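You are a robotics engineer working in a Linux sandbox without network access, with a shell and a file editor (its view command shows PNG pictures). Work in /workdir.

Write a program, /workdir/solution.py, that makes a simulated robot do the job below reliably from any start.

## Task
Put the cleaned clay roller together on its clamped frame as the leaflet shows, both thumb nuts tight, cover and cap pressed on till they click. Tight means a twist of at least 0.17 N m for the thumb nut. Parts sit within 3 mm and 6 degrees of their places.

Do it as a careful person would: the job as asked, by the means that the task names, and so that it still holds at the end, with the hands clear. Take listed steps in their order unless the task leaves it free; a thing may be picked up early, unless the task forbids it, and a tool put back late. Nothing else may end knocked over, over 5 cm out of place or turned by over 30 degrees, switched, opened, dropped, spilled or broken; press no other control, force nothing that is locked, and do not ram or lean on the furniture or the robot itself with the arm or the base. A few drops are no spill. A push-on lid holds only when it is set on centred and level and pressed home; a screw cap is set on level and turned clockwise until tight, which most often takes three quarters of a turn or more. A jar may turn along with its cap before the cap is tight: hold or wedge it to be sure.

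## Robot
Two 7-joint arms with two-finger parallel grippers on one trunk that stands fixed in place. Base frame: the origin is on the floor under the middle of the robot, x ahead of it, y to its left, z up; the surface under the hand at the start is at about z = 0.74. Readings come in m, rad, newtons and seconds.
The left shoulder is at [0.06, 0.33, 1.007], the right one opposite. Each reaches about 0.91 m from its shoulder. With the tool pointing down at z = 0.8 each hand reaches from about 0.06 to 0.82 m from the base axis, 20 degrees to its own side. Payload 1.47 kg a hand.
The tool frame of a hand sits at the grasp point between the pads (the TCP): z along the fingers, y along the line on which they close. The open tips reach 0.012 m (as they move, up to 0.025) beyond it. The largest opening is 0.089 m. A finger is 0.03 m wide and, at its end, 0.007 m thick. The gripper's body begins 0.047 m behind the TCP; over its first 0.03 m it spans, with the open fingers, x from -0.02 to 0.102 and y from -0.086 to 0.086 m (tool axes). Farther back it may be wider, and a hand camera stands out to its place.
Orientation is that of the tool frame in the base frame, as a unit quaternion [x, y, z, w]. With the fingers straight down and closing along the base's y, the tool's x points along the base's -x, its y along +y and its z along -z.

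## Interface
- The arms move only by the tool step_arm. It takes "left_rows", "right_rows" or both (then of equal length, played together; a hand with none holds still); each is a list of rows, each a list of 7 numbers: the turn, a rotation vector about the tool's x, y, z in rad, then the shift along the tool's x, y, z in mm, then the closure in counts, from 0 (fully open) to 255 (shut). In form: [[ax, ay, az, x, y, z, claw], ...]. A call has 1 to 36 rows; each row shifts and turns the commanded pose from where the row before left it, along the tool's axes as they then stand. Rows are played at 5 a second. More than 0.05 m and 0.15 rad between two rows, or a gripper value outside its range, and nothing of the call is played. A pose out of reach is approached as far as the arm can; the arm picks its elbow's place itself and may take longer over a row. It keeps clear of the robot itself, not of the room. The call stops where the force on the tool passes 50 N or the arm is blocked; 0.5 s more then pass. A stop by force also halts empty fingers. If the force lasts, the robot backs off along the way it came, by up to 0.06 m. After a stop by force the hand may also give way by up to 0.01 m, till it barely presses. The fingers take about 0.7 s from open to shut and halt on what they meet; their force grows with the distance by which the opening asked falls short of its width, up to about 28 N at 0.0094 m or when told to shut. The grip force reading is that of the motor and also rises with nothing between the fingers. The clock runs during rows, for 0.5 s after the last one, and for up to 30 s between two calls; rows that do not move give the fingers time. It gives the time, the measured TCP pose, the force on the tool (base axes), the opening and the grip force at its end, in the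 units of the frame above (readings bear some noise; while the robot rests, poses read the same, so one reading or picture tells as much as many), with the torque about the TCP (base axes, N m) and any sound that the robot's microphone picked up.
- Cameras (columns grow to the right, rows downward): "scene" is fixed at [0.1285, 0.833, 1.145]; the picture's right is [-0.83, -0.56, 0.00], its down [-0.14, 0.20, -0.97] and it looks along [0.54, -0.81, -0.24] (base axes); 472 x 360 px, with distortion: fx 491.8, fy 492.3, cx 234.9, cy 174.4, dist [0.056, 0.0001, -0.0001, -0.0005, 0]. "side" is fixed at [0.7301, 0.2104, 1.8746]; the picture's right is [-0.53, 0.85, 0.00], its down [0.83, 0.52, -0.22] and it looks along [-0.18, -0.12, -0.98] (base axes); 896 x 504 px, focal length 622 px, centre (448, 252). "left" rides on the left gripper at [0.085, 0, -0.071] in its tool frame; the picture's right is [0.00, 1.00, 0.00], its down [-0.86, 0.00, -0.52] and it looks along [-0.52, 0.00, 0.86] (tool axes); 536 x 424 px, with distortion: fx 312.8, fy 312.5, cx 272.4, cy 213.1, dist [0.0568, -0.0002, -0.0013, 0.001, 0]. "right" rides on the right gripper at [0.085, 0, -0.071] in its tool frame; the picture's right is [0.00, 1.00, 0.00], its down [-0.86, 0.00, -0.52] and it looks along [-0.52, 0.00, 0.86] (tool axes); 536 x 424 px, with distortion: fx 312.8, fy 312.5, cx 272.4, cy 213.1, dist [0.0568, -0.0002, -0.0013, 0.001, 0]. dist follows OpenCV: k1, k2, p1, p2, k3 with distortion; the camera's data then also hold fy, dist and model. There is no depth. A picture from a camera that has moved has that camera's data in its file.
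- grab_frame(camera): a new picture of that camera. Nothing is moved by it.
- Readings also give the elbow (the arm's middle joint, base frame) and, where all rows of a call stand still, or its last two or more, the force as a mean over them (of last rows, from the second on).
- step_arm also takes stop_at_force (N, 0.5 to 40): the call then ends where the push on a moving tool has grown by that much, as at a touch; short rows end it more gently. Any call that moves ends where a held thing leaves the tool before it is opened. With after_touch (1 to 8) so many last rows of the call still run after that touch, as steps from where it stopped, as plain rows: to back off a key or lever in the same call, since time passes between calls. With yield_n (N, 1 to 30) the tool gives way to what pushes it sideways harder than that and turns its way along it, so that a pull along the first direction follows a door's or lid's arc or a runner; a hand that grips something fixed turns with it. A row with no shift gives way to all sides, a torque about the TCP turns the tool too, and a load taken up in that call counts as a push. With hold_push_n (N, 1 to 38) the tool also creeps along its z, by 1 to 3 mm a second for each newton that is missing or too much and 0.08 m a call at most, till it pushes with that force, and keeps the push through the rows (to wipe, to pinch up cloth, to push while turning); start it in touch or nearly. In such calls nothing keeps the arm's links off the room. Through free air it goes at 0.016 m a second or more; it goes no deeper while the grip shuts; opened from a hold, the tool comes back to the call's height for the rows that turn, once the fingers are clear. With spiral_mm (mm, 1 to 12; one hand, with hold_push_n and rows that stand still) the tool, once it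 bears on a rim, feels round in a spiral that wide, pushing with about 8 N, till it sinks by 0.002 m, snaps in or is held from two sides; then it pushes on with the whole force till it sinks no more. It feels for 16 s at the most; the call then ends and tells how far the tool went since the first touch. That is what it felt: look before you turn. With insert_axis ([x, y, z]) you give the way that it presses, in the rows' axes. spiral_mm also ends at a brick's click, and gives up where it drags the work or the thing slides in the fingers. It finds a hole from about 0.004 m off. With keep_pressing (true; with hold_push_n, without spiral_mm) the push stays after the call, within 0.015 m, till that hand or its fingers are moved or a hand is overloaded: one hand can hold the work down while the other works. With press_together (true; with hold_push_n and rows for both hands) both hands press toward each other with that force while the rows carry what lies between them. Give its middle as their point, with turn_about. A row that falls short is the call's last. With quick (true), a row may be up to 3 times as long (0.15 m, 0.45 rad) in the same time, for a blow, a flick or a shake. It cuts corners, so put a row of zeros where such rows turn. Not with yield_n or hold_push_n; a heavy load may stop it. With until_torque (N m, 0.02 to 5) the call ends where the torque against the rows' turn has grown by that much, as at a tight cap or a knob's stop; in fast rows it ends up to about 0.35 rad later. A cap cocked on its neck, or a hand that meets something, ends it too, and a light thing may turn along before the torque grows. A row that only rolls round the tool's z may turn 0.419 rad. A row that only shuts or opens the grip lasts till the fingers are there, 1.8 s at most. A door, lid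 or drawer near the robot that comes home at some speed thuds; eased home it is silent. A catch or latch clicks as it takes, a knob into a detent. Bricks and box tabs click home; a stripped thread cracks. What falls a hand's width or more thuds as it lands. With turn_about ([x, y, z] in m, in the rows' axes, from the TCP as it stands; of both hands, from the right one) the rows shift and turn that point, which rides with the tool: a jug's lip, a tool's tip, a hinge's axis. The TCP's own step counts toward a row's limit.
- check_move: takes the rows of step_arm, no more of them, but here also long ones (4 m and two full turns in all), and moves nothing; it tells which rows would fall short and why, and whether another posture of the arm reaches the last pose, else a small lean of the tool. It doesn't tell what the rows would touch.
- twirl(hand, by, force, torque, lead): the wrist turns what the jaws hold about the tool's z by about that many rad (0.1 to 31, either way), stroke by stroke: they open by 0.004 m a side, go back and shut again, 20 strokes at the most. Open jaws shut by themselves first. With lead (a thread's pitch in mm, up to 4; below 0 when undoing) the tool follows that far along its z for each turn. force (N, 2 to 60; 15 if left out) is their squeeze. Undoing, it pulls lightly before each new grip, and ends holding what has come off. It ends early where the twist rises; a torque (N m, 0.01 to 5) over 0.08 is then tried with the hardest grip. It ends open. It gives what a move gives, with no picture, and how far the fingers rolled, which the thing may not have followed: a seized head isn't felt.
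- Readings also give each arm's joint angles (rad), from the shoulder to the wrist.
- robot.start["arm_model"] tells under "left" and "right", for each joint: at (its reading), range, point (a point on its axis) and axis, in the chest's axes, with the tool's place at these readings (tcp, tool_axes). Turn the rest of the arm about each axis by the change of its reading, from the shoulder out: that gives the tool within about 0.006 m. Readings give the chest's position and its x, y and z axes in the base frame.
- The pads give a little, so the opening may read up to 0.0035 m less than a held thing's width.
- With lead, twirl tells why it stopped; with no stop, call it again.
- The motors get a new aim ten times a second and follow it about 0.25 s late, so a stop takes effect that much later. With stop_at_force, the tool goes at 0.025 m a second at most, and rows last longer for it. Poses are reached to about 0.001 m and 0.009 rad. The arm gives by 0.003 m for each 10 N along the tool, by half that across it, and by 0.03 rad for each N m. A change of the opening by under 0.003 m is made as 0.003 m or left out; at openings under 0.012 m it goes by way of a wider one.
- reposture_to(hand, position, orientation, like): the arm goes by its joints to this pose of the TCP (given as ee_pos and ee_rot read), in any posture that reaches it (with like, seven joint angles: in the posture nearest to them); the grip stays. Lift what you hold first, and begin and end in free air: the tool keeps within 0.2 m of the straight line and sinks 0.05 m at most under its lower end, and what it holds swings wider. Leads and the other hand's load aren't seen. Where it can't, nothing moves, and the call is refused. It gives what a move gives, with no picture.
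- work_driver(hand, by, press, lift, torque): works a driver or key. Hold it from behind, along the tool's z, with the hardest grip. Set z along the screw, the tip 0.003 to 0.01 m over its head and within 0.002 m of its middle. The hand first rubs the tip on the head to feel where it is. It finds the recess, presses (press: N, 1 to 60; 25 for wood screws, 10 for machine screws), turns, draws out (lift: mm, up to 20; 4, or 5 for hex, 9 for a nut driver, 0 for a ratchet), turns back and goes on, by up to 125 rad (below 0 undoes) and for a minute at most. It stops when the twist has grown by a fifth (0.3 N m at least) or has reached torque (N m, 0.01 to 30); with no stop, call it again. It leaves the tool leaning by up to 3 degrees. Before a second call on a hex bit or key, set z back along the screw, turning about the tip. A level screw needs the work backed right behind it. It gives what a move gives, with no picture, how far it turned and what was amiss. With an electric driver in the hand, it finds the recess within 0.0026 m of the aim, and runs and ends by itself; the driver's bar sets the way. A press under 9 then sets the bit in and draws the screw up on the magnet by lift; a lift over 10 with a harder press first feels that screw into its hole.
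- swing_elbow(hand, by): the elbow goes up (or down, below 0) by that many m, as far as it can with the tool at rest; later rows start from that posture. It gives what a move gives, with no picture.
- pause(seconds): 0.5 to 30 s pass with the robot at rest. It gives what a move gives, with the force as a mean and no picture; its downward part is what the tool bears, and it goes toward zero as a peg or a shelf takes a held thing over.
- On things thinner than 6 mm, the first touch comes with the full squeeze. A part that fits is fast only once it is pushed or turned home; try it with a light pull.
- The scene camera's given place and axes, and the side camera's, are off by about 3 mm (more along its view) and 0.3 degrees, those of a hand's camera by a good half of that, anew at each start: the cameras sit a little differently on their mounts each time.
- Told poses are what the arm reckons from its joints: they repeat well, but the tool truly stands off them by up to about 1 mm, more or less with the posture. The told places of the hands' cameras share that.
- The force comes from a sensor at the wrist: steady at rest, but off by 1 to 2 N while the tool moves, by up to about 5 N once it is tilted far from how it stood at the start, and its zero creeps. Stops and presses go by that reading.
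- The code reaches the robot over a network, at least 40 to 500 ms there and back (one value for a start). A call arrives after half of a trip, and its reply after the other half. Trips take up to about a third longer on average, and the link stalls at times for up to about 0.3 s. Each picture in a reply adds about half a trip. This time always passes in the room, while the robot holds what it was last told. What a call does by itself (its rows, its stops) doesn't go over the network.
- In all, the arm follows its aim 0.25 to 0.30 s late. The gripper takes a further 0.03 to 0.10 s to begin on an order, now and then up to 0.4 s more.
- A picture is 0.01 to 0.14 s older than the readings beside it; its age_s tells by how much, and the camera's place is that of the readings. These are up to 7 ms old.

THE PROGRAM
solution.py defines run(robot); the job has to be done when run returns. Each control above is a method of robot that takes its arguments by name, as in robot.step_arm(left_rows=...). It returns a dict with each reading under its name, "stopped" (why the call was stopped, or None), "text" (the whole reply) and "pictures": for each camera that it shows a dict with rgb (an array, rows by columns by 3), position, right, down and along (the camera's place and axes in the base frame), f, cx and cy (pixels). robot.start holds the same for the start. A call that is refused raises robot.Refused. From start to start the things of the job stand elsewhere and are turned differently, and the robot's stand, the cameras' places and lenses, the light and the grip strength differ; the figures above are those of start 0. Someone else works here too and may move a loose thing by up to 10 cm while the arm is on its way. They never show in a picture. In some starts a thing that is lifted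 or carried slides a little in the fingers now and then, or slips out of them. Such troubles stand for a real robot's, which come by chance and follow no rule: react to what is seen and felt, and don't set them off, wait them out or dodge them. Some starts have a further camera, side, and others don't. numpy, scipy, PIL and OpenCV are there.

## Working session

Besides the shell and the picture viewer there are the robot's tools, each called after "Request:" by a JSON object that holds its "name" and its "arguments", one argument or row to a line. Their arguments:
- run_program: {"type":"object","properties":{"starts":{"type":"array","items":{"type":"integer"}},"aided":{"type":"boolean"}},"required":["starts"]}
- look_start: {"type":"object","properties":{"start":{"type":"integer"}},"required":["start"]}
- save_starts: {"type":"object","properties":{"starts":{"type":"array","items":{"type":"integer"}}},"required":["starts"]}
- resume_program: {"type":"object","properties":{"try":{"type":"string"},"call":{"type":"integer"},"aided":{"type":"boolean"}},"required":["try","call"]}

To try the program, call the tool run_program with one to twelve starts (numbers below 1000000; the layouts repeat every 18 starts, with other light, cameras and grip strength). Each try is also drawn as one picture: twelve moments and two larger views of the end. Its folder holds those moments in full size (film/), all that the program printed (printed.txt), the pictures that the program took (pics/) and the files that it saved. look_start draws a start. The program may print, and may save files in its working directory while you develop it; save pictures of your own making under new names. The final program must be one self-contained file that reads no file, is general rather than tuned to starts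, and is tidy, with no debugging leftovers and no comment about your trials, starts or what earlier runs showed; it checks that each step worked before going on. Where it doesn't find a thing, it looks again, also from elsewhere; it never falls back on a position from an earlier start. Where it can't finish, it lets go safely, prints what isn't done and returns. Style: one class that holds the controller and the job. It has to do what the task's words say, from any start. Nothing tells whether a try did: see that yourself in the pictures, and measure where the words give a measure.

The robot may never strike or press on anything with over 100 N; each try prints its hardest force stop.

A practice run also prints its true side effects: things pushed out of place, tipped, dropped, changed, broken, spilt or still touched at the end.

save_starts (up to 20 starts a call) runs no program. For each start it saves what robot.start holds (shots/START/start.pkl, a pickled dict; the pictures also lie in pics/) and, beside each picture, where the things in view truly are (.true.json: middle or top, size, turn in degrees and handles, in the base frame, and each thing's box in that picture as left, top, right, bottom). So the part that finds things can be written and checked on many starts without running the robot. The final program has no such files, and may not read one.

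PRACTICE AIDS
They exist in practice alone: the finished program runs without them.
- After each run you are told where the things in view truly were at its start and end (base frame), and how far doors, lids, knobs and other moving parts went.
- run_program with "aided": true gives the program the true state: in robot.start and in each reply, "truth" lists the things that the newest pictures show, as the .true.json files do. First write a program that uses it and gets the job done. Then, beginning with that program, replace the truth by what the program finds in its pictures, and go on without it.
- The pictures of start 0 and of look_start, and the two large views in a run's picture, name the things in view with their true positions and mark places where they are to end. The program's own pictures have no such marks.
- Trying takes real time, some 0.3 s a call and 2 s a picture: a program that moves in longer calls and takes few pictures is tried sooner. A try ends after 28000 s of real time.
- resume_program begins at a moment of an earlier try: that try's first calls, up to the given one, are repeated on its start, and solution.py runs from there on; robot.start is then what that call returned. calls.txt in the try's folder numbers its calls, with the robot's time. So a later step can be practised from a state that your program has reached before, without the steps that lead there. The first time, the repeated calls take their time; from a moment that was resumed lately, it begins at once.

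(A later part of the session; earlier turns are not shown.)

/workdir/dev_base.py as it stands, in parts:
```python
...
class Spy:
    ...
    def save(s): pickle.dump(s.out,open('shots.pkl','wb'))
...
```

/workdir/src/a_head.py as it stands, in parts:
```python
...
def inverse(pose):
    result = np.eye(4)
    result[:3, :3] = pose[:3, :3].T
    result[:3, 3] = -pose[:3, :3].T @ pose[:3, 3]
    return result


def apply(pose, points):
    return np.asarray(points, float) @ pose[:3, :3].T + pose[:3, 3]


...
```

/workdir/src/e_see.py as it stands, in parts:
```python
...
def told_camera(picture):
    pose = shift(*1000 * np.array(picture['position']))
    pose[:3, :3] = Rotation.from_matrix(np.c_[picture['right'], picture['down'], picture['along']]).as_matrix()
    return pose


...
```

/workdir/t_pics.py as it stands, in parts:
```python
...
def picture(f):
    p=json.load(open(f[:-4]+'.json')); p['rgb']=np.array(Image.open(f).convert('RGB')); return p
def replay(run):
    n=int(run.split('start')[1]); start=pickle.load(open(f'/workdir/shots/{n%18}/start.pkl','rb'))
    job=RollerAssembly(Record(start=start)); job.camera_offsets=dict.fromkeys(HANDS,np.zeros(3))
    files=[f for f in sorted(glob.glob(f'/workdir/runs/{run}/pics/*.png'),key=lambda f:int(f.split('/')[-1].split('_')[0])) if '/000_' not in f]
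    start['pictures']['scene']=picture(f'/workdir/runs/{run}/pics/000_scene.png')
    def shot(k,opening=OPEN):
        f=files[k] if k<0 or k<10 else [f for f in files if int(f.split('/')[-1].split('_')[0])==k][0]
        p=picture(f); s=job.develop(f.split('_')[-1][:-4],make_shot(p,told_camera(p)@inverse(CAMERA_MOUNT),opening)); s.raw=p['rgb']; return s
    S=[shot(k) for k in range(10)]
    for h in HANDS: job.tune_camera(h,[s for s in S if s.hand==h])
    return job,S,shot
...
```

Request:
{"name": "run_program", "arguments": {
  "starts": [436,437,438,439,440,441,442,443,444,448]
}}

```text
start 436: the program ran to its end; ended at 1462 s after 538 calls; force stops 0; side effects: none; picture: runs/035_start436/film.png
truly, at the start (base frame, m): roller bush middle [0.515, -0.002, 0.748], turned 115.0 degrees; long roller middle [0.663, 0.325, 0.83], turned -72.0 degrees; roller gear middle [0.438, -0.089, 0.748], turned -129.0 degrees; roller bush middle [0.689, 0.166, 0.748], turned -69.0 degrees; short roller middle [0.643, 0.389, 0.818], turned -72.0 degrees; roller gear middle [0.558, -0.162, 0.748], turned 87.0 degrees; spacer tube middle [0.622, 0.453, 0.815], turned -72.0 degrees; spacer tube middle [0.527, 0.423, 0.815], turned -72.0 degrees; roller side plate middle [0.696, -0.193, 0.758], turned -76.0 degrees; roller hand crank middle [0.517, -0.253, 0.761], turned -47.0 degrees; thumb nut middle [0.437, -0.15, 0.748], turned 95.0 degrees; thumb nut middle [0.509, 0.186, 0.748], turned -120.0 degrees; gear cover middle [0.422, 0.042, 0.75], turned -130.0 degrees; shaft cap middle [0.432, 0.134, 0.748], turned 120.0 degrees
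truly, at the end (base frame, m): roller bush middle [0.608, -0.007, 0.769], turned -8.0 degrees; long roller middle [0.583, -0.007, 0.847], turned 179.0 degrees; roller gear middle [0.608, -0.007, 0.899], turned -75.0 degrees; roller bush middle [0.583, -0.007, 0.77], turned 172.0 degrees; short roller middle [0.608, -0.007, 0.835], turned -76.0 degrees; roller gear middle [0.583, -0.007, 0.899], turned 89.0 degrees; spacer tube middle [0.582, 0.102, 0.824], turned -76.0 degrees; spacer tube middle [0.608, 0.048, 0.824], turned -1.0 degrees; roller side plate middle [0.596, 0.044, 0.885], turned -90.0 degrees; roller hand crank middle [0.582, -0.034, 0.933], turned -92.0 degrees; thumb nut middle [0.582, 0.102, 0.899], turned -108.0 degrees; thumb nut middle [0.608, 0.048, 0.899], turned -41.0 degrees; gear cover middle [0.596, -0.007, 0.901], turned -90.0 degrees; shaft cap middle [0.583, -0.007, 0.93], turned 29.0 degrees; wrapped clay bar middle [0.485, -0.66, 0.749], turned -82.0 degrees; candle packet middle [0.595, -0.66, 0.749], turned -100.0 degrees
The bush needs another try: it has slipped out.
The thumb nut needs another try: it has slipped out.
The clay roller is put together.

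start 437: the program ran to its end; ended at 1387 s after 487 calls; force stops 0; side effects: none; picture: runs/035_start437/film.png
truly, at the start (base frame, m): roller bush middle [0.662, 0.094, 0.748], turned -39.0 degrees; long roller middle [0.497, 0.2, 0.83], turned -96.0 degrees; roller gear middle [0.349, -0.318, 0.748], turned -117.0 degrees; roller bush middle [0.404, -0.048, 0.748], turned 64.0 degrees; short roller middle [0.504, 0.266, 0.818], turned -96.0 degrees; roller gear middle [0.367, -0.174, 0.748], turned -140.0 degrees; spacer tube middle [0.512, 0.333, 0.815], turned -96.0 degrees; spacer tube middle [0.412, 0.344, 0.815], turned -96.0 degrees; roller side plate middle [0.612, -0.251, 0.757], turned 40.0 degrees; roller hand crank middle [0.421, -0.315, 0.761], turned -94.0 degrees; thumb nut middle [0.375, -0.105, 0.748], turned 94.0 degrees; thumb nut middle [0.395, 0.12, 0.748], turned 164.0 degrees; gear cover middle [0.636, -0.045, 0.75], turned 18.0 degrees; shaft cap middle [0.664, -0.111, 0.748], turned 150.0 degrees; roller parts board middle [0.454, 0.269, 0.76], turned -96.0 degrees; cheek rest middle [0.61, -0.285, 0.746], turned -90.0 degrees
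truly, at the end (base frame, m): roller bush middle [0.532, -0.057, 0.77], turned 155.0 degrees; long roller middle [0.533, -0.057, 0.847], turned -179.0 degrees; roller gear middle [0.558, -0.057, 0.899], turned -75.0 degrees; roller bush middle [0.558, -0.058, 0.769], turned -2.0 degrees; short roller middle [0.558, -0.058, 0.835], turned 15.0 degrees; roller gear middle [0.533, -0.057, 0.899], turned 1.0 degrees; spacer tube middle [0.558, -0.002, 0.824], turned -14.0 degrees; spacer tube middle [0.532, 0.051, 0.824], turned -105.0 degrees; roller side plate middle [0.546, -0.006, 0.885], turned -90.0 degrees; roller hand crank middle [0.534, -0.084, 0.933], turned -89.0 degrees; thumb nut middle [0.532, 0.052, 0.899], turned -98.0 degrees; thumb nut middle [0.558, -0.002, 0.899], turned 111.0 degrees; gear cover middle [0.546, -0.057, 0.901], turned -89.0 degrees; shaft cap middle [0.533, -0.057, 0.93], turned 105.0 degrees; wrapped clay bar middle [0.435, -0.71, 0.749], turned -82.0 degrees; candle packet middle [0.545, -0.71, 0.749], turned -100.0 degrees
The bush needs another try: it has slipped out.
The clay roller is put together.

start 438: the program ran to its end; ended at 1749 s after 629 calls; force stops 0; side effects: none; picture: runs/035_start438/film.png
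truly, at the start (base frame, m): roller bush middle [0.367, 0.234, 0.748], turned 164.0 degrees; long roller middle [0.556, 0.195, 0.83], turned -81.0 degrees; roller gear middle [0.297, 0.043, 0.748], turned 58.0 degrees; roller bush middle [0.574, 0.002, 0.748], turned -109.0 degrees; short roller middle [0.545, 0.261, 0.818], turned -81.0 degrees; roller gear middle [0.305, -0.14, 0.748], turned 59.0 degrees; spacer tube middle [0.534, 0.327, 0.815], turned -81.0 degrees; spacer tube middle [0.435, 0.311, 0.815], turned -81.0 degrees; roller side plate middle [0.678, -0.376, 0.746], turned -144.0 degrees; roller hand crank middle [0.447, -0.252, 0.761], turned -105.0 degrees; thumb nut middle [0.378, -0.395, 0.748], turned 1.0 degrees; thumb nut middle [0.382, -0.074, 0.748], turned 136.0 degrees; gear cover middle [0.599, -0.206, 0.75], turned -6.0 degrees; shaft cap middle [0.511, 0.102, 0.748], turned 117.0 degrees; cheek rest middle [0.56, -0.335, 0.746], turned -90.0 degrees; roller parts board middle [0.496, 0.25, 0.76], turned -81.0 degrees
truly, at the end (base frame, m): roller bush middle [0.483, -0.107, 0.77], turned -108.0 degrees; long roller middle [0.483, -0.107, 0.847], turned -90.0 degrees; roller gear middle [0.508, -0.107, 0.899], turned 16.0 degrees; roller bush middle [0.508, -0.107, 0.769], turned -90.0 degrees; short roller middle [0.508, -0.107, 0.835], turned 16.0 degrees; roller gear middle [0.483, -0.107, 0.899], turned -180.0 degrees; spacer tube middle [0.481, 0.002, 0.824], turned 104.0 degrees; spacer tube middle [0.508, -0.052, 0.824], turned 133.0 degrees; roller side plate middle [0.495, -0.056, 0.885], turned -90.0 degrees; roller hand crank middle [0.484, -0.134, 0.933], turned -89.0 degrees; thumb nut middle [0.482, 0.002, 0.899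], turned 95.0 degrees; thumb nut middle [0.508, -0.052, 0.899], turned 172.0 degrees; gear cover middle [0.496, -0.107, 0.901], turned -90.0 degrees; shaft cap middle [0.483, -0.107, 0.93], turned -57.0 degrees; wrapped clay bar middle [0.385, -0.76, 0.749], turned -82.0 degrees; candle packet middle [0.495, -0.76, 0.749], turned -100.0 degrees
The bush needs another try: it has slipped out.
The spacer tube needs another try: it has slipped out.
The thumb nut needs another try: it has slipped out.
The gear needs another try: it is not where it was seen.
The gear needs another try: it lies otherwise than planned.
The cap needs another try: it is not where it was seen.
The clay roller is put together.

start 439: the program ran to its end; ended at 1579 s after 526 calls; force stops 0; side effects: none; picture: runs/035_start439/film.png
truly, at the start (base frame, m): roller bush middle [0.557, 0.101, 0.748], turned 157.0 degrees; long roller middle [0.508, 0.167, 0.83], turned -65.0 degrees; roller gear middle [0.419, -0.353, 0.748], turned -41.0 degrees; roller bush middle [0.28, 0.129, 0.748], turned 1.0 degrees; short roller middle [0.48, 0.228, 0.818], turned -65.0 degrees; roller gear middle [0.541, -0.47, 0.748], turned 64.0 degrees; spacer tube middle [0.452, 0.289, 0.815], turned -65.0 degrees; spacer tube middle [0.361, 0.247, 0.815], turned -65.0 degrees; roller side plate middle [0.516, -0.228, 0.746], turned -177.0 degrees; roller hand crank middle [0.627, -0.016, 0.761], turned -73.0 degrees; thumb nut middle [0.379, 0.026, 0.748], turned -177.0 degrees; thumb nut middle [0.47, -0.313, 0.748], turned -9.0 degrees; gear cover middle [0.401, -0.432, 0.75], turned -88.0 degrees; shaft cap middle [0.335, -0.026, 0.748], turned 155.0 degrees; roller parts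 board middle [0.435, 0.205, 0.76], turned -65.0 degrees
truly, at the end (base frame, m): roller bush middle [0.507, -0.107, 0.77], turned -60.0 degrees; long roller middle [0.483, -0.107, 0.847], turned -179.0 degrees; roller gear middle [0.483, -0.107, 0.899], turned 90.0 degrees; roller bush middle [0.483, -0.107, 0.77], turned -58.0 degrees; short roller middle [0.507, -0.107, 0.835], turned 17.0 degrees; roller gear middle [0.508, -0.107, 0.899], turned 16.0 degrees; spacer tube middle [0.481, 0.002, 0.824], turned -90.0 degrees; spacer tube middle [0.508, -0.052, 0.824], turned -70.0 degrees; roller side plate middle [0.496, -0.056, 0.885], turned -90.0 degrees; roller hand crank middle [0.483, -0.134, 0.933], turned -90.0 degrees; thumb nut middle [0.508, -0.052, 0.899], turned 174.0 degrees; thumb nut middle [0.482, 0.002, 0.899], turned 33.0 degrees; gear cover middle [0.495, -0.107, 0.901], turned -90.0 degrees; shaft cap middle [0.483, -0.107, 0.93], turned 51.0 degrees; wrapped clay bar middle [0.385, -0.76, 0.749], turned -82.0 degrees; candle packet middle [0.495, -0.76, 0.749], turned -100.0 degrees
The bush needs another try: it is not where it was seen.
The spacer tube needs another try: it has slipped out.
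The clay roller is put together.

start 440: the program ran to its end; ended at 1117 s after 432 calls; force stops 0; side effects: none; picture: runs/035_start440/film.png
truly, at the start (base frame, m): roller bush middle [0.686, 0.268, 0.748], turned -144.0 degrees; long roller middle [0.537, 0.311, 0.83], turned -84.0 degrees; roller gear middle [0.488, -0.063, 0.748], turned -9.0 degrees; roller bush middle [0.509, 0.118, 0.748], turned 141.0 degrees; short roller middle [0.53, 0.377, 0.818], turned -84.0 degrees; roller gear middle [0.41, -0.12, 0.748], turned -38.0 degrees; spacer tube middle [0.523, 0.444, 0.815], turned -84.0 degrees; spacer tube middle [0.423, 0.433, 0.815], turned -84.0 degrees; roller side plate middle [0.77, -0.234, 0.752], turned 173.0 degrees; roller hand crank middle [0.552, -0.189, 0.761], turned 61.0 degrees; thumb nut middle [0.674, 0.154, 0.748], turned -2.0 degrees; thumb nut middle [0.73, 0.081, 0.748], turned -180.0 degrees; gear cover middle [0.416, 0.099, 0.75], turned 9.0 degrees; shaft cap middle [0.74, 0.179, 0.748], turned -38.0 degrees; roller parts board middle [0.481, 0.369, 0.76], turned -84.0 degrees
truly, at the end (base frame, m): roller bush middle [0.582, 0.043, 0.769], turned 20.0 degrees; long roller middle [0.583, 0.043, 0.847], turned -89.0 degrees; roller gear middle [0.583, 0.043, 0.899], turned 1.0 degrees; roller bush middle [0.607, 0.043, 0.769], turned 20.0 degrees; short roller middle [0.607, 0.044, 0.835], turned 16.0 degrees; roller gear middle [0.608, 0.043, 0.899], turned -74.0 degrees; spacer tube middle [0.608, 0.098, 0.824], turned -90.0 degrees; spacer tube middle [0.582, 0.152, 0.824], turned 0.0 degrees; roller side plate middle [0.595, 0.094, 0.885], turned -90.0 degrees; roller hand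 crank middle [0.583, 0.016, 0.933], turned -90.0 degrees; thumb nut middle [0.608, 0.098, 0.899], turned 65.0 degrees; thumb nut middle [0.582, 0.152, 0.899], turned -162.0 degrees; gear cover middle [0.595, 0.043, 0.901], turned -90.0 degrees; shaft cap middle [0.583, 0.043, 0.93], turned -113.0 degrees; wrapped clay bar middle [0.485, -0.61, 0.749], turned -82.0 degrees; pink mailer left inner wall middle [0.5, -0.722, 0.741], turned to 0.0 degrees (shut 90.0, open 0.0)
truly, parts that move: pink mailer left inner wall turns from 90 (shut) to 0 (open) degrees: 0 at the start, 0 to 0 on the way, 0 at the end
The clay roller is put together.

start 441: the program ran to its end; ended at 1220 s after 444 calls; force stops 0; side effects: none; picture: runs/035_start441/film.png
truly, at the start (base frame, m): roller bush middle [0.618, 0.149, 0.748], turned -142.0 degrees; long roller middle [0.461, 0.291, 0.83], turned -66.0 degrees; roller gear middle [0.338, 0.025, 0.748], turned -166.0 degrees; roller bush middle [0.485, 0.177, 0.748], turned 119.0 degrees; short roller middle [0.434, 0.352, 0.818], turned -66.0 degrees; roller gear middle [0.43, -0.121, 0.748], turned 28.0 degrees; spacer tube middle [0.407, 0.413, 0.815], turned -66.0 degrees; spacer tube middle [0.315, 0.373, 0.815], turned -66.0 degrees; roller side plate middle [0.686, -0.285, 0.746], turned 176.0 degrees; roller hand crank middle [0.325, -0.206, 0.761], turned 104.0 degrees; thumb nut middle [0.421, -0.203, 0.748], turned -118.0 degrees; thumb nut middle [0.401, 0.057, 0.748], turned 109.0 degrees; gear cover middle [0.608, 0.033, 0.75], turned 59.0 degrees; shaft cap middle [0.574, 0.235, 0.748], turned 83.0 degrees; cheek rest middle [0.56, -0.235, 0.746], turned -90.0 degrees; roller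 parts board middle [0.389, 0.33, 0.76], turned -66.0 degrees
truly, at the end (base frame, m): roller bush middle [0.482, -0.007, 0.77], turned 145.0 degrees; long roller middle [0.482, -0.007, 0.847], turned -179.0 degrees; roller gear middle [0.508, -0.007, 0.899], turned 15.0 degrees; roller bush middle [0.508, -0.007, 0.769], turned -46.0 degrees; short roller middle [0.508, -0.006, 0.835], turned -76.0 degrees; roller gear middle [0.482, -0.007, 0.899], turned 91.0 degrees; spacer tube middle [0.482, 0.102, 0.824], turned -61.0 degrees; spacer tube middle [0.508, 0.048, 0.824], turned 15.0 degrees; roller side plate middle [0.495, 0.044, 0.885], turned -90.0 degrees; roller hand crank middle [0.483, -0.034, 0.933], turned -89.0 degrees; thumb nut middle [0.482, 0.102, 0.899], turned 117.0 degrees; thumb nut middle [0.508, 0.048, 0.899], turned -3.0 degrees; gear cover middle [0.495, -0.007, 0.901], turned -90.0 degrees; shaft cap middle [0.482, -0.007, 0.93], turned -7.0 degrees; wrapped clay bar middle [0.385, -0.66, 0.749], turned -82.0 degrees; candle packet middle [0.495, -0.66, 0.749], turned -100.0 degrees
The thumb nut needs another try: it is not where it was seen.
The clay roller is put together.

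start 442: the program ran to its end; ended at 1291 s after 486 calls; force stops 0; side effects: none; picture: runs/035_start442/film.png
truly, at the start (base frame, m): roller bush middle [0.432, 0.167, 0.748], turned -138.0 degrees; long roller middle [0.696, 0.217, 0.83], turned -94.0 degrees; roller gear middle [0.569, -0.197, 0.748], turned 43.0 degrees; roller bush middle [0.745, 0.445, 0.748], turned -110.0 degrees; short roller middle [0.701, 0.284, 0.818], turned -94.0 degrees; roller gear middle [0.489, -0.122, 0.748], turned -43.0 degrees; spacer tube middle [0.707, 0.351, 0.815], turned -94.0 degrees; spacer tube middle [0.607, 0.358, 0.815], turned -94.0 degrees; roller side plate middle [0.716, -0.19, 0.755], turned 89.0 degrees; roller hand crank middle [0.537, -0.294, 0.761], turned -116.0 degrees; thumb nut middle [0.47, 0.405, 0.748], turned 46.0 degrees; thumb nut middle [0.774, 0.143, 0.748], turned 87.0 degrees; gear cover middle [0.521, -0.049, 0.75], turned 21.0 degrees; shaft cap middle [0.727, 0.028, 0.748], turned -59.0 degrees; roller parts board middle [0.651, 0.285, 0.76], turned -94.0 degrees
truly, at the end (base frame, m): roller bush middle [0.658, -0.007, 0.769], turned 179.0 degrees; long roller middle [0.633, -0.007, 0.847], turned 179.0 degrees; roller gear middle [0.658, -0.006, 0.899], turned -75.0 degrees; roller bush middle [0.632, -0.007, 0.77], turned -46.0 degrees; short roller middle [0.658, -0.007, 0.835], turned -77.0 degrees; roller gear middle [0.633, -0.006, 0.899], turned 0.0 degrees; spacer tube middle [0.658, 0.048, 0.824], turned -135.0 degrees; spacer tube middle [0.632, 0.102, 0.824], turned -75.0 degrees; roller side plate middle [0.645, 0.044, 0.885], turned -90.0 degrees; roller hand crank middle [0.634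, -0.033, 0.933], turned -89.0 degrees; thumb nut middle [0.632, 0.102, 0.899], turned -118.0 degrees; thumb nut middle [0.658, 0.048, 0.899], turned -159.0 degrees; gear cover middle [0.645, -0.007, 0.901], turned -90.0 degrees; shaft cap middle [0.633, -0.006, 0.93], turned -73.0 degrees; wrapped clay bar middle [0.535, -0.66, 0.749], turned -82.0 degrees; pink mailer left inner wall middle [0.55, -0.772, 0.741], turned to 0.0 degrees (shut 90.0, open 0.0)
truly, parts that move: pink mailer left inner wall turns from 90 (shut) to 0 (open) degrees: 0 at the start, 0 to 0 on the way, 0 at the end
The bush needs another try: it has slipped out.
The clay roller is put together.

start 443: the program ran to its end; ended at 1047 s after 394 calls; force stops 0; side effects: none; picture: runs/035_start443/film.png
truly, at the start (base frame, m): roller bush middle [0.788, 0.182, 0.748], turned -177.0 degrees; long roller middle [0.665, 0.358, 0.83], turned -90.0 degrees; roller gear middle [0.48, -0.142, 0.748], turned -172.0 degrees; roller bush middle [0.716, 0.365, 0.748], turned 13.0 degrees; short roller middle [0.665, 0.425, 0.818], turned -90.0 degrees; roller gear middle [0.708, -0.009, 0.748], turned -82.0 degrees; spacer tube middle [0.665, 0.492, 0.815], turned -90.0 degrees; spacer tube middle [0.565, 0.492, 0.815], turned -90.0 degrees; roller side plate middle [0.698, -0.155, 0.758], turned 123.0 degrees; roller hand crank middle [0.551, -0.137, 0.761], turned -51.0 degrees; thumb nut middle [0.44, 0.323, 0.748], turned -19.0 degrees; thumb nut middle [0.51, 0.106, 0.748], turned 80.0 degrees; gear cover middle [0.449, 0.048, 0.75], turned 16.0 degrees; shaft cap middle [0.738, 0.228, 0.748], turned -165.0 degrees
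truly, at the end (base frame, m): roller bush middle [0.658, 0.093, 0.769], turned -119.0 degrees; long roller middle [0.633, 0.093, 0.847], turned 89.0 degrees; roller gear middle [0.658, 0.093, 0.899], turned -76.0 degrees; roller bush middle [0.633, 0.093, 0.77], turned 178.0 degrees; short roller middle [0.658, 0.093, 0.835], turned -78.0 degrees; roller gear middle [0.633, 0.092, 0.899], turned -89.0 degrees; spacer tube middle [0.658, 0.148, 0.824], turned -29.0 degrees; spacer tube middle [0.632, 0.202, 0.824], turned -120.0 degrees; roller side plate middle [0.646, 0.144, 0.885], turned -90.0 degrees; roller hand crank middle [0.633, 0.065, 0.933], turned -90.0 degrees; thumb nut middle [0.632, 0.202, 0.899], turned 44.0 degrees; thumb nut middle [0.658, 0.148, 0.899], turned 54.0 degrees; gear cover middle [0.646, 0.093, 0.901], turned -90.0 degrees; shaft cap middle [0.633, 0.092, 0.93], turned 104.0 degrees; wrapped clay bar middle [0.535, -0.56, 0.749], turned -82.0 degrees; pink mailer left front ear middle [0.465, -0.745, 0.741], turned to -0.0 degrees (shut 90.0, open 0.0)
truly, parts that move: pink mailer left inner wall turns from 90 (shut) to 0 (open) degrees: 0 at the start, 0 to 0 on the way, 0 at the end; pink mailer left front ear turns from 90 (shut) to 0 (open) degrees: -0 at the start, -0 to -0 on the way, -0 at the end
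The clay roller is put together.

start 444: the program ran to its end; ended at 1358 s after 477 calls; force stops 0; side effects: none; picture: runs/035_start444/film.png
truly, at the start (base frame, m): roller bush middle [0.381, 0.035, 0.748], turned -16.0 degrees; long roller middle [0.49, 0.158, 0.83], turned -83.0 degrees; roller gear middle [0.29, 0.132, 0.748], turned -62.0 degrees; roller bush middle [0.562, 0.279, 0.748], turned 88.0 degrees; short roller middle [0.482, 0.225, 0.818], turned -83.0 degrees; roller gear middle [0.471, -0.203, 0.748], turned -168.0 degrees; spacer tube middle [0.474, 0.291, 0.815], turned -83.0 degrees; spacer tube middle [0.374, 0.279, 0.815], turned -83.0 degrees; roller side plate middle [0.381, -0.124, 0.746], turned 96.0 degrees; roller hand crank middle [0.612, -0.061, 0.761], turned -121.0 degrees; thumb nut middle [0.42, 0.075, 0.748], turned -70.0 degrees; thumb nut middle [0.568, -0.191, 0.748], turned 90.0 degrees; gear cover middle [0.315, -0.256, 0.75], turned 26.0 degrees; shaft cap middle [0.314, 0.043, 0.748], turned -166.0 degrees; roller parts board middle [0.433, 0.216, 0.76], turned -83.0 degrees; cheek rest middle [0.56, -0.335, 0.746], turned -90.0 degrees
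truly, at the end (base frame, m): roller bush middle [0.508, -0.107, 0.769], turned -178.0 degrees; long roller middle [0.483, -0.107, 0.847], turned -91.0 degrees; roller gear middle [0.508, -0.107, 0.899], turned -75.0 degrees; short roller middle [0.508, -0.107, 0.835], turned 103.0 degrees; roller gear middle [0.483, -0.107, 0.899], turned -90.0 degrees; spacer tube middle [0.508, -0.052, 0.824], turned 87.0 degrees; spacer tube middle [0.482, 0.003, 0.824], turned 14.0 degrees; roller side plate middle [0.496, -0.056, 0.885], turned -90.0 degrees; roller hand crank middle [0.483, -0.134, 0.933], turned -90.0 degrees; thumb nut middle [0.482, 0.002, 0.899], turned -144.0 degrees; thumb nut middle [0.508, -0.052, 0.899], turned -145.0 degrees; gear cover middle [0.496, -0.107, 0.901], turned -90.0 degrees; shaft cap middle [0.483, -0.107, 0.93], turned 148.0 degrees; wrapped clay bar middle [0.385, -0.76, 0.749], turned -82.0 degrees; candle packet middle [0.495, -0.76, 0.749], turned -100.0 degrees; pink mailer left inner wall middle [0.4, -0.872, 0.741], turned to 0.0 degrees (shut 90.0, open 0.0)
truly, parts that move: pink mailer left inner wall turns from 90 (shut) to 0 (open) degrees: 0 at the start, 0 to 0 on the way, 0 at the end
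The bush needs another try: it has slipped out.
The side plate needs another try: it has slipped out.
The clay roller is put together.

start 448: the program ran to its end; ended at 1578 s after 561 calls; force stops 0; side effects: none; picture: runs/035_start448/film.png
truly, at the start (base frame, m): roller bush middle [0.536, -0.192, 0.76], turned -109.0 degrees; long roller middle [0.626, 0.044, 0.83], turned -94.0 degrees; roller gear middle [0.4, -0.312, 0.748], turned -28.0 degrees; roller bush middle [0.717, 0.033, 0.748], turned 129.0 degrees; short roller middle [0.631, 0.111, 0.818], turned -94.0 degrees; roller gear middle [0.385, -0.388, 0.748], turned -134.0 degrees; spacer tube middle [0.636, 0.178, 0.815], turned -94.0 degrees; spacer tube middle [0.536, 0.185, 0.815], turned -94.0 degrees; roller side plate middle [0.738, -0.503, 0.754], turned 104.0 degrees; roller hand crank middle [0.413, -0.151, 0.761], turned 111.0 degrees; thumb nut middle [0.465, -0.317, 0.748], turned 100.0 degrees; thumb nut middle [0.738, -0.066, 0.748], turned -33.0 degrees; gear cover middle [0.727, -0.167, 0.75], turned -34.0 degrees; shaft cap middle [0.5, -0.587, 0.748], turned -84.0 degrees
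truly, at the end (base frame, m): roller bush middle [0.607, -0.207, 0.769], turned -58.0 degrees; long roller middle [0.582, -0.207, 0.847], turned -179.0 degrees; roller gear middle [0.583, -0.207, 0.899], turned 91.0 degrees; roller bush middle [0.583, -0.207, 0.769], turned -165.0 degrees; short roller middle [0.607, -0.207, 0.835], turned 16.0 degrees; roller gear middle [0.607, -0.207, 0.899], turned -74.0 degrees; spacer tube middle [0.608, -0.152, 0.824], turned -30.0 degrees; spacer tube middle [0.582, -0.098, 0.824], turned -138.0 degrees; roller side plate middle [0.595, -0.156, 0.885], turned -90.0 degrees; roller hand crank middle [0.583, -0.234, 0.933], turned -90.0 degrees; thumb nut middle [0.582, -0.098, 0.899], turned -151.0 degrees; thumb nut middle [0.608, -0.152, 0.899], turned 80.0 degrees; gear cover middle [0.595, -0.207, 0.901], turned -90.0 degrees; wrapped clay bar middle [0.485, -0.86, 0.749], turned -82.0 degrees; candle packet middle [0.595, -0.86, 0.749], turned -100.0 degrees
The bush needs another try: it does not seem to be home.
The spacer tube needs another try: it has slipped out.
The side plate needs another try: it has slipped out.
The crank needs another try: it has slipped out.
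The crank needs another try: it has slipped out.
The clay roller is put together.
```

```bash
cd /workdir && cmp solution.py final_035.txt && echo same && for s in 444 448; do ls runs/035_start$s/film; ls runs/035_start$s/pics/*.png | wc -l; ls runs/035_start$s/pics/*.png | tail -5; done; sed -n 1913,2068p solution.py
```

```text
same
00_0s.png
01_45s.png
02_75s.png
03_147s.png
04_208s.png
05_308s.png
06_386s.png
07_543s.png
08_743s.png
09_1093s.png
10_1212s.png
11_1358s.png
98
runs/035_start444/pics/505_left.png
runs/035_start444/pics/507_left.png
runs/035_start444/pics/513_left.png
runs/035_start444/pics/517_left.png
runs/035_start444/pics/528_left.png
00_0s.png
01_47s.png
02_77s.png
03_147s.png
04_223s.png
05_346s.png
06_431s.png
07_612s.png
08_904s.png
09_1222s.png
10_1356s.png
11_1578s.png
120
runs/035_start448/pics/591_right.png
runs/035_start448/pics/593_right.png
runs/035_start448/pics/599_right.png
runs/035_start448/pics/604_right.png
runs/035_start448/pics/611_right.png
    def slide_in(self, hand, step, seat):
        """Lowers the part onto its seat, feeling for the way where it catches. Tells whether it got there,
        which takes a touch at the right height, with or without the slide that the part was seen to make."""
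        part = self.loads[hand]
        self.settle(hand, shift(z=step.entry + 4) @ seat @ part.grasp)
        low, high = sorted((seat @ grasp)[2, 3] + UNSCREWED * (step.fixing == 'thread')
                           for grasp in (part.grasp, part.first_grasp))
        for attempt in range(5):
            if attempt % 2:
                self.push(hand, 12, [self.tool(hand)] * 3, spiral_mm=3 + attempt // 2)
            elif attempt and step.model.symmetry and step.model is not PLATE:
                tool, axis = self.tool(hand), (self.tool(hand) @ inverse(part.grasp))[:3, 3]
                swing = 12 * attempt if step.model is not COVER else 4
                self.push(hand, 6, [nudged(tool, np.r_[0, 0, 0, 0, 0, swing * np.sin(phase)], axis)
                                    for phase in np.linspace(0, 2 * np.pi, 36)])
            if not self.holding(hand):
                break
            left = self.lower(hand, low - 8)
            if self.tool(hand)[2, 3] < high + 2.3:
                return left > 3
        return False

    def screw_tight(self, hand):
        """Turns the nut down until it is tight; one that binds on its way is taken off again."""
        self.push(hand, 6)
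        rolled = 0.0
        for _ in range(6):
            text = self.call('twirl', hand=hand, by=31, force=20, torque=0.24, lead=1.25)['text']
            rolled += float(re.search(r'rolled: (\S+)', text)[1])
            if 'torque asked for' in text:
                break
        else:
            return False
        if rolled < THREAD_TURNS:
            for _ in range(int(rolled / 15) + 2):
                self.call('twirl', hand=hand, by=-31, force=40, torque=0.6, lead=-1.25)
                if self.opening(hand) < self.loads[hand].width + 3:
                    self.inspect_load(hand)
                    raise Setback('it binds on the thread')
        return rolled >= THREAD_TURNS

    def click_home(self, hand, clicks):
        """Presses ever harder, and tells whether the click was heard."""
        for force in (16, 24, 32):
            if self.clicks == clicks:
                self.push(hand, force)
        self.rise(hand, 4)
        return self.clicks > clicks

    def is_seated(self, hand, part, step, seat):
        """Looks whether the part sits where it belongs."""
        model, shot = part.model, self.snap(hand)
        others = neighbours(model, seat, self.others(part))
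        spread = (1, 1, 0.7, 1, 1, 3 if model.symmetry else 0)
        fits = [fit(model, shift(z=z) @ seat, [shot], spread, others=others) for z in (0, 4, 8, step.entry)]
        part.pose, support = max(fits, key=lambda pair: pair[1] + 0.06 * (pair is fits[0]))
        return at_seat(model, part.pose, seat) and credit(model, part.pose, [shot], support, others) > 0.2

    def install(self, part, step, leg):
        """Takes the held part to its seat, makes it fast, lets go and checks it."""
        hand, place, clicks = leg.hand, inverse(self.frame.pose) @ leg.target, self.clicks
        for _ in range(3):
            shot = self.carry(hand, self.frames[hand] @ place, step.entry + 22)
            seat = fit(FRAME, self.frames[hand], [shot], (1, 1, 0.3, 0.1, 0.1, 0.15),
                       others=[*self.others(self.frame), (part.model, shot.tool @ inverse(part.grasp))])[0] @ place
            if self.slide_in(hand, step, seat):
                break
        else:
            raise self.mishap(hand, seat @ part.grasp, 'it does not go in')
        if step.fixing == 'push':
            self.push(hand, 10)
        part.fast = (self.click_home(hand, clicks) if step.fixing == 'click'
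                     else self.screw_tight(hand) if step.fixing == 'thread' else True)
        self.release(hand)
        seated = self.is_seated(hand, part, step, seat)
        if step.fixing == 'click' and not part.fast and distance(part.pose, seat) < 6:
            spot = apply(part.pose, (0, 7 * (part.model is COVER), part.model.high[2]))
            part.fast = self.click_home(self.touch(part, spot)[0], clicks)
        if not part.fast or not seated and step.fixing not in ('click', 'thread'):
            raise Setback('it does not seem to be home')
        part.pose, part.state = self.frame.pose @ place, 'fixed'

    # ------------------------------------------------------------ the job

    def spare(self, step):
        """The parts for this step that aren't fitted yet."""
        return [thing for thing in self.things if thing.model is step.model and thing.state != 'fixed']

    def take_on(self, part, step, direct):
        """Does what comes next for a part: finds it, looks closer, frees it, or takes it one leg further."""
        if part.state == 'lost':
            self.search(part)
        if part.state == 'doubtful':
            self.scrutinise(part)
            if direct and (part.fast or not step.fixing) and at_seat(part.model, part.pose, part.seats[0]):
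                part.state = 'fixed'
            return
        leg = self.plan(part, step, direct)
        if leg:
            self.pick(part, leg)
            if leg.final:
                self.install(part, step, leg)
            else:
                self.set_down(leg.hand, leg.target)
                part.pose, part.state = leg.rest, 'seen' if lean(leg.target) < 5 else 'doubtful'
        elif part.state == 'certain':
            self.drag_out(part)
        else:
            part.state = 'doubtful'

    def advance(self, part, step, direct=True):
        try:
            self.take_on(part, step, direct)
        except (Setback, self.robot.Refused) as trouble:
            print(f'The {step.model.name} needs another try: {trouble}.')
            self.free_hands()

    def fetch_early(self):
        """Brings forward the parts that the growing roller would wall in."""
        for step in LEAFLET:
            for part in self.spare(step):
                for _ in range(10):
                    if part.pose is None or not self.gets_walled_in(part, step):
                        break
                    self.advance(part, step, direct=False)

    def accomplish(self, step):
        seat, self.mishaps = self.frame.pose @ step.seat, []
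        part = min(self.spare(step), key=lambda thing: np.inf if thing.pose is None else distance(thing.pose, seat))
        part.seats = [seat]
        for _ in range(40):
            self.advance(part, step)
            if part.state == 'fixed':
                return
            if part.hunts > 2 and part.state == 'lost':
                break
        raise Setback(f'the {step.model.name} could not be fitted')

    def work(self):
        done = 0
        try:
            self.survey()
            self.fetch_early()
            for step in LEAFLET:
                self.accomplish(step)
                done += 1
            print('The clay roller is put together.')
        except (Setback, self.robot.Refused) as trouble:
            print(f'Stopped: {trouble}. Not fitted:', ', '.join(step.model.name for step in LEAFLET[done:]))
        for hand in HANDS:
            with contextlib.suppress(Setback, self.robot.Refused):
                self.withdraw(hand)


def run(robot):
    RollerAssembly(robot).work()
```

View /workdir/runs/035_start448/film.png

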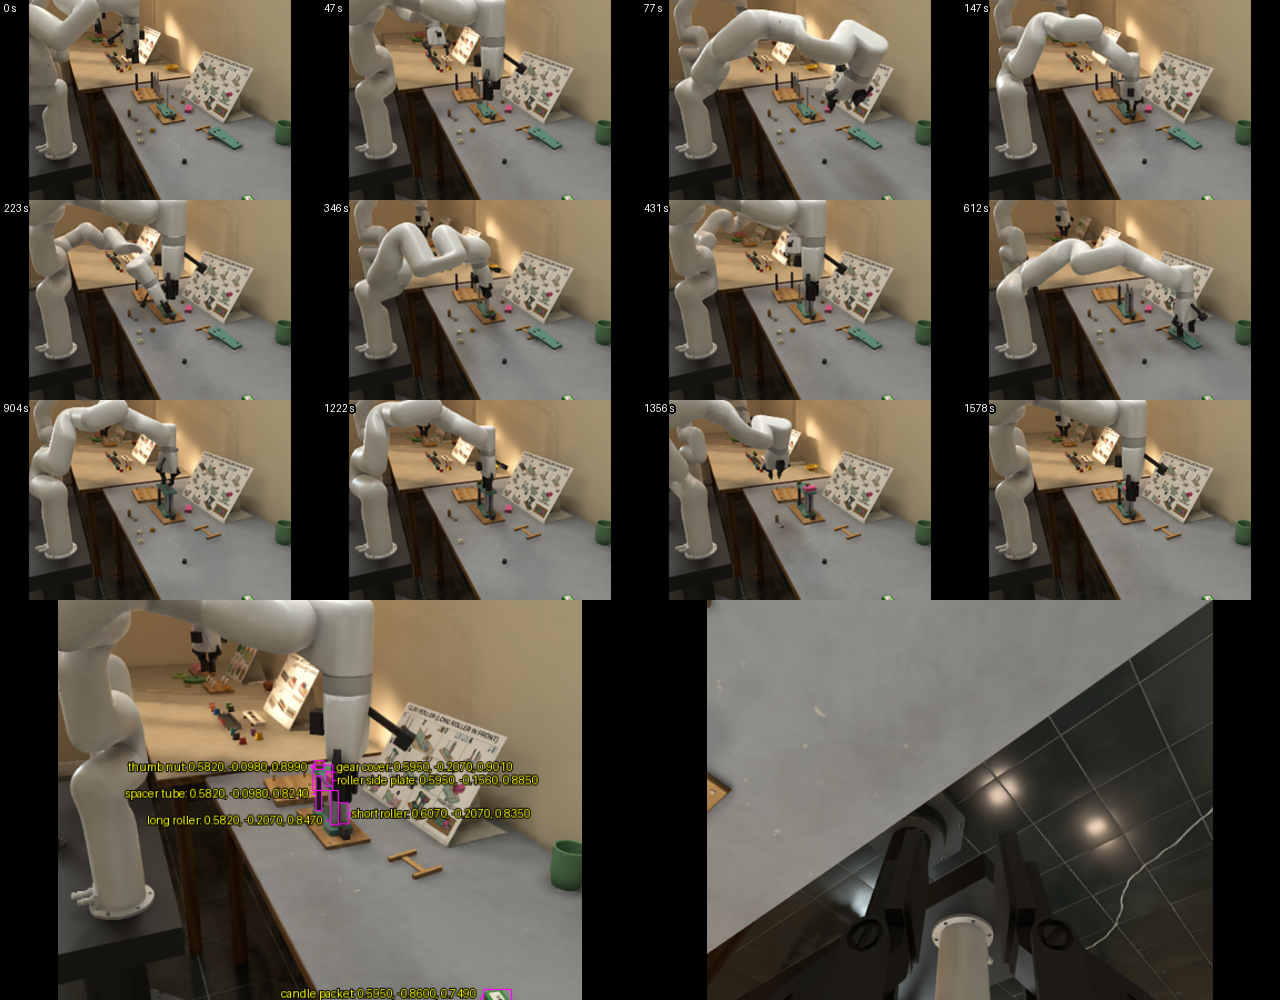

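View /workdir/runs/035_start444/film.png

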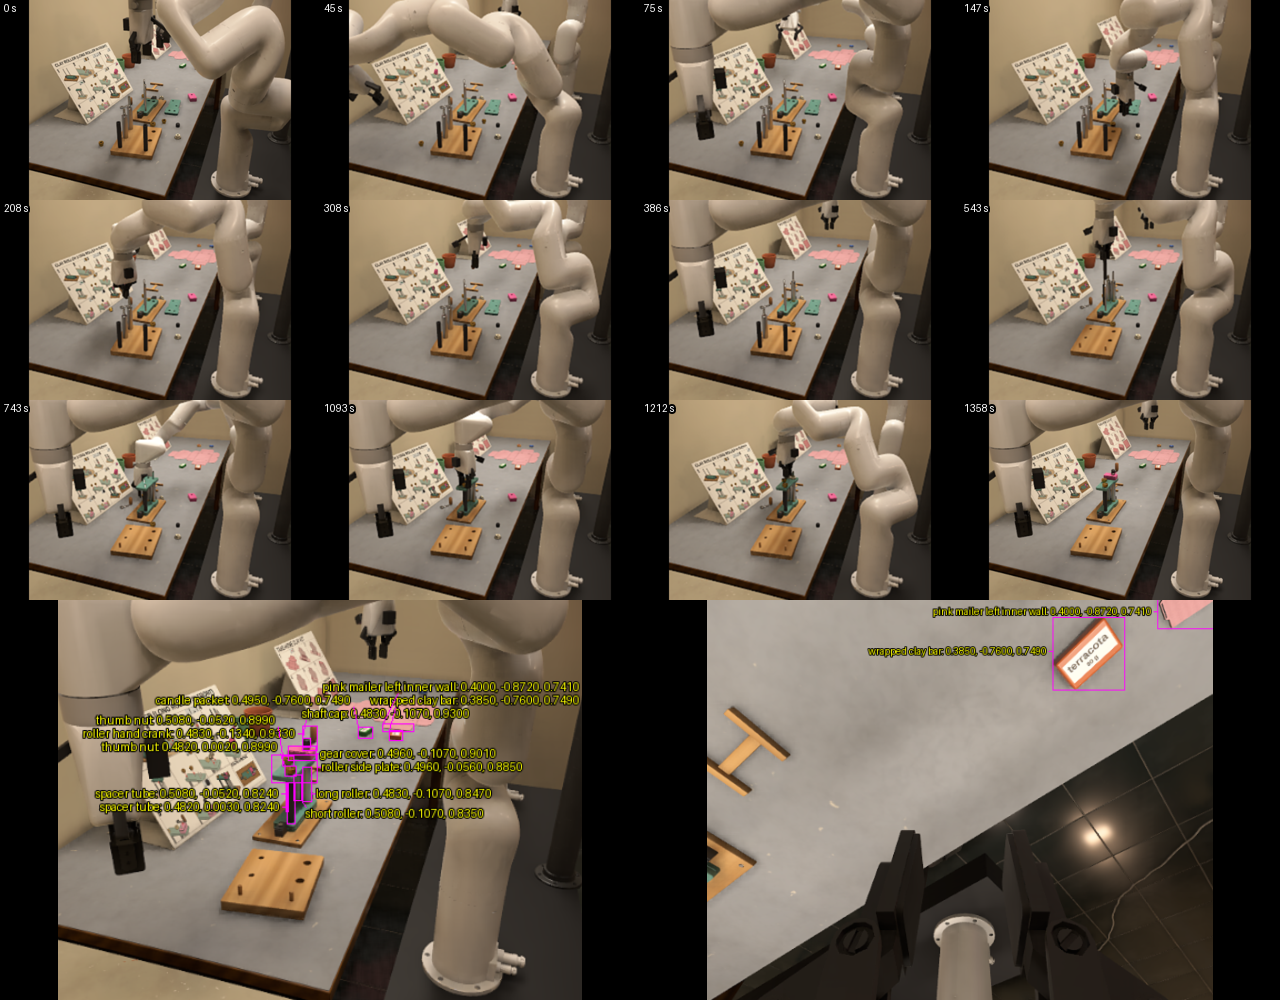

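```bash
cd /workdir && export OMP_NUM_THREADS=1 PYTHONPATH=.:$PYTHONPATH && tail -14 runs/035_start448/calls.txt | cut -c1-230; cat > t_chk.py <<'E'
from t_pics import *
def files(run): return [f for f in sorted(glob.glob(f'/workdir/runs/{run}/pics/*.png'),key=lambda f:int(f.split('/')[-1].split('_')[0])) if '/000_' not in f]
def crop(f,point,half=45):
    p=picture(f); T=told_camera(p); c=apply(inverse(T),np.array(point,float))
    if c[2]<40: return None
    u,v=p['cx']+p['f']*c[0]/c[2],p['cy']+p['f']*c[1]/c[2]
    if not(20<u<516 and 20<v<404): return None
    r=half*p['f']/c[2]
    im=Image.open(f).convert('RGB').crop((int(u-r),int(v-r),int(u+r),int(v+r))).resize((300,300),Image.BICUBIC)
    ImageDraw.Draw(im).text((3,3),f.split('start')[1].replace('/pics/',' '),fill=(255,255,0)); return c[2],im
rows=[]
F=files('035_start444'); near=[(f,crop(f,(495,-107,772))) for f in F[10:42]]; near=[c[1] for f,c in near if c and c[0]<260]
print(len(near)); rows+=near[:10]+[Image.new('RGB',(300,300))]*(10-len(near[:10]))
F=files('035_start448'); last=[crop(f,(583,-207,928)) for f in F[-9:]]; rows+=[c[1] for c in last if c][-5:]
W=Image.new('RGB',(1500,900))
for i,im in enumerate(rows): W.paste(im,(300*(i%5),300*(i//5)))
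W.save('pics/chk035.png')
E
timeout 100 python3 t_chk.py
```

```text
548 1542.2 s check_move
549 1550.1 s step_arm
550 1554.9 s step_arm
551 1555.1 s grab_frame
552 1557.1 s step_arm
553 1559.3 s step_arm
554 1562.1 s step_arm
555 1563.7 s step_arm
556 1565.3 s step_arm
557 1567.9 s step_arm
558 1568.2 s grab_frame
559 1568.7 s check_move
560 1576.7 s step_arm
561 1578.1 s step_arm
8
```

View /workdir/pics/chk035.png

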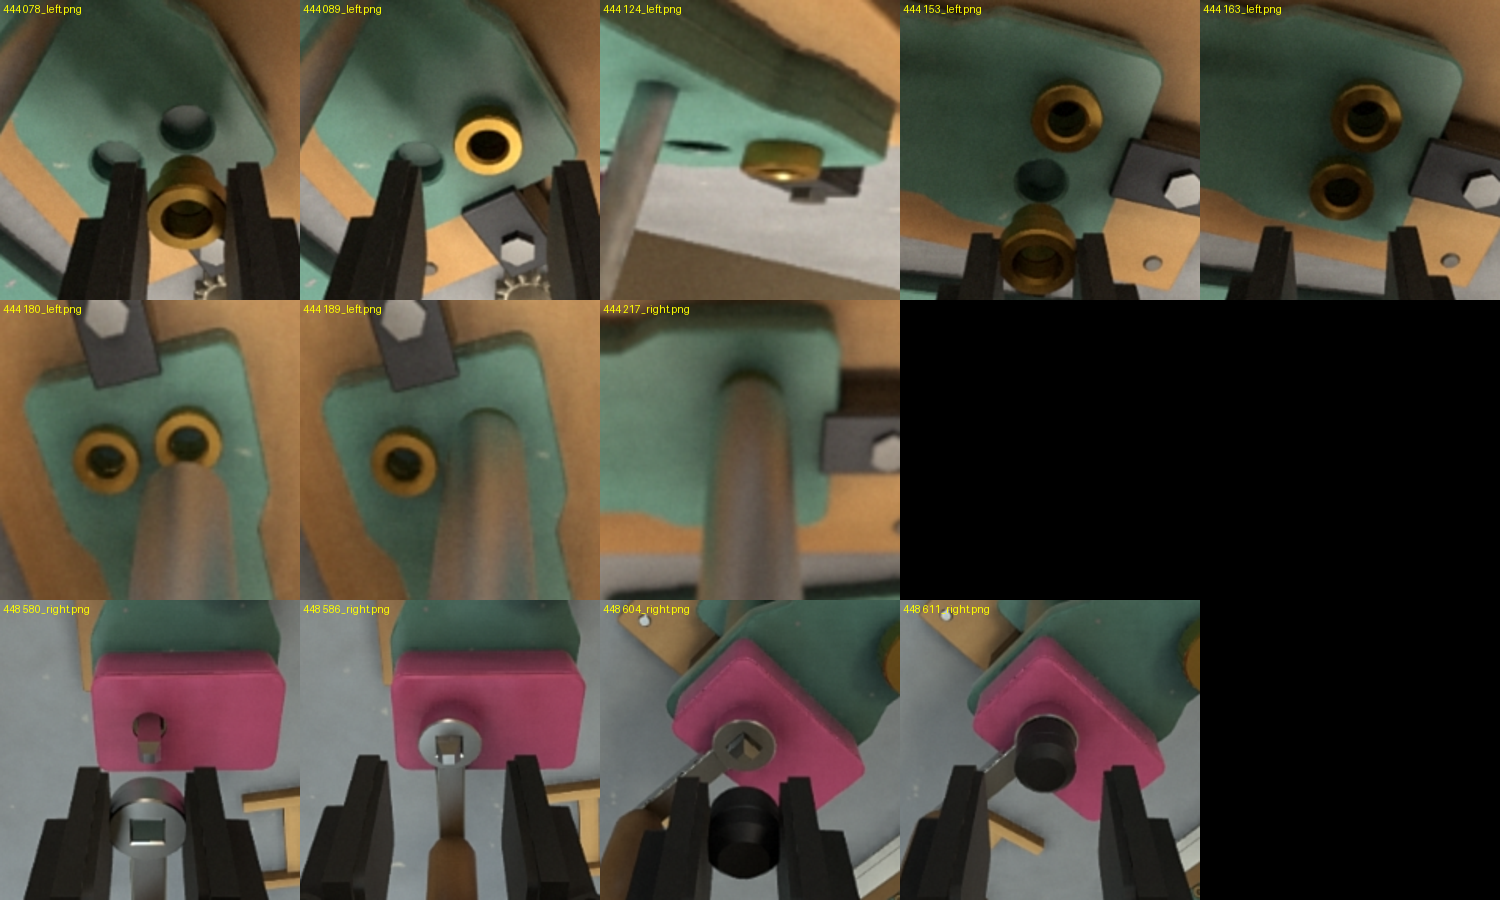

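```bash
cd /workdir && cmp solution.py runs/035_start448/solution.py && echo "file = the one tried"; grep -n "^import\|^from\|^class " solution.py; grep -nE "open\(|pickle|truth|json|imwrite|\.save\(|aided|start [0-9]" solution.py; grep -c "slipped out" runs/035_start*/printed.txt; cat runs/035_start*/printed.txt | sed 's/.*try: //' | sort | uniq -c
```

```text
file = the one tried
9:import contextlib
10:import functools
11:import itertools
12:import re
14:import cv2
15:import numpy as np
16:from scipy.optimize import least_squares
17:from scipy.spatial.transform import Rotation
22:class Record:
1216:class Setback(Exception):
1220:class RollerAssembly:
runs/035_start436/printed.txt:2
runs/035_start437/printed.txt:1
runs/035_start438/printed.txt:3
runs/035_start439/printed.txt:1
runs/035_start440/printed.txt:0
runs/035_start441/printed.txt:0
runs/035_start442/printed.txt:1
runs/035_start443/printed.txt:0
runs/035_start444/printed.txt:2
runs/035_start448/printed.txt:4
     10 The clay roller is put together.
      1 it does not seem to be home.
     14 it has slipped out.
      4 it is not where it was seen.
      1 it lies otherwise than planned.
```

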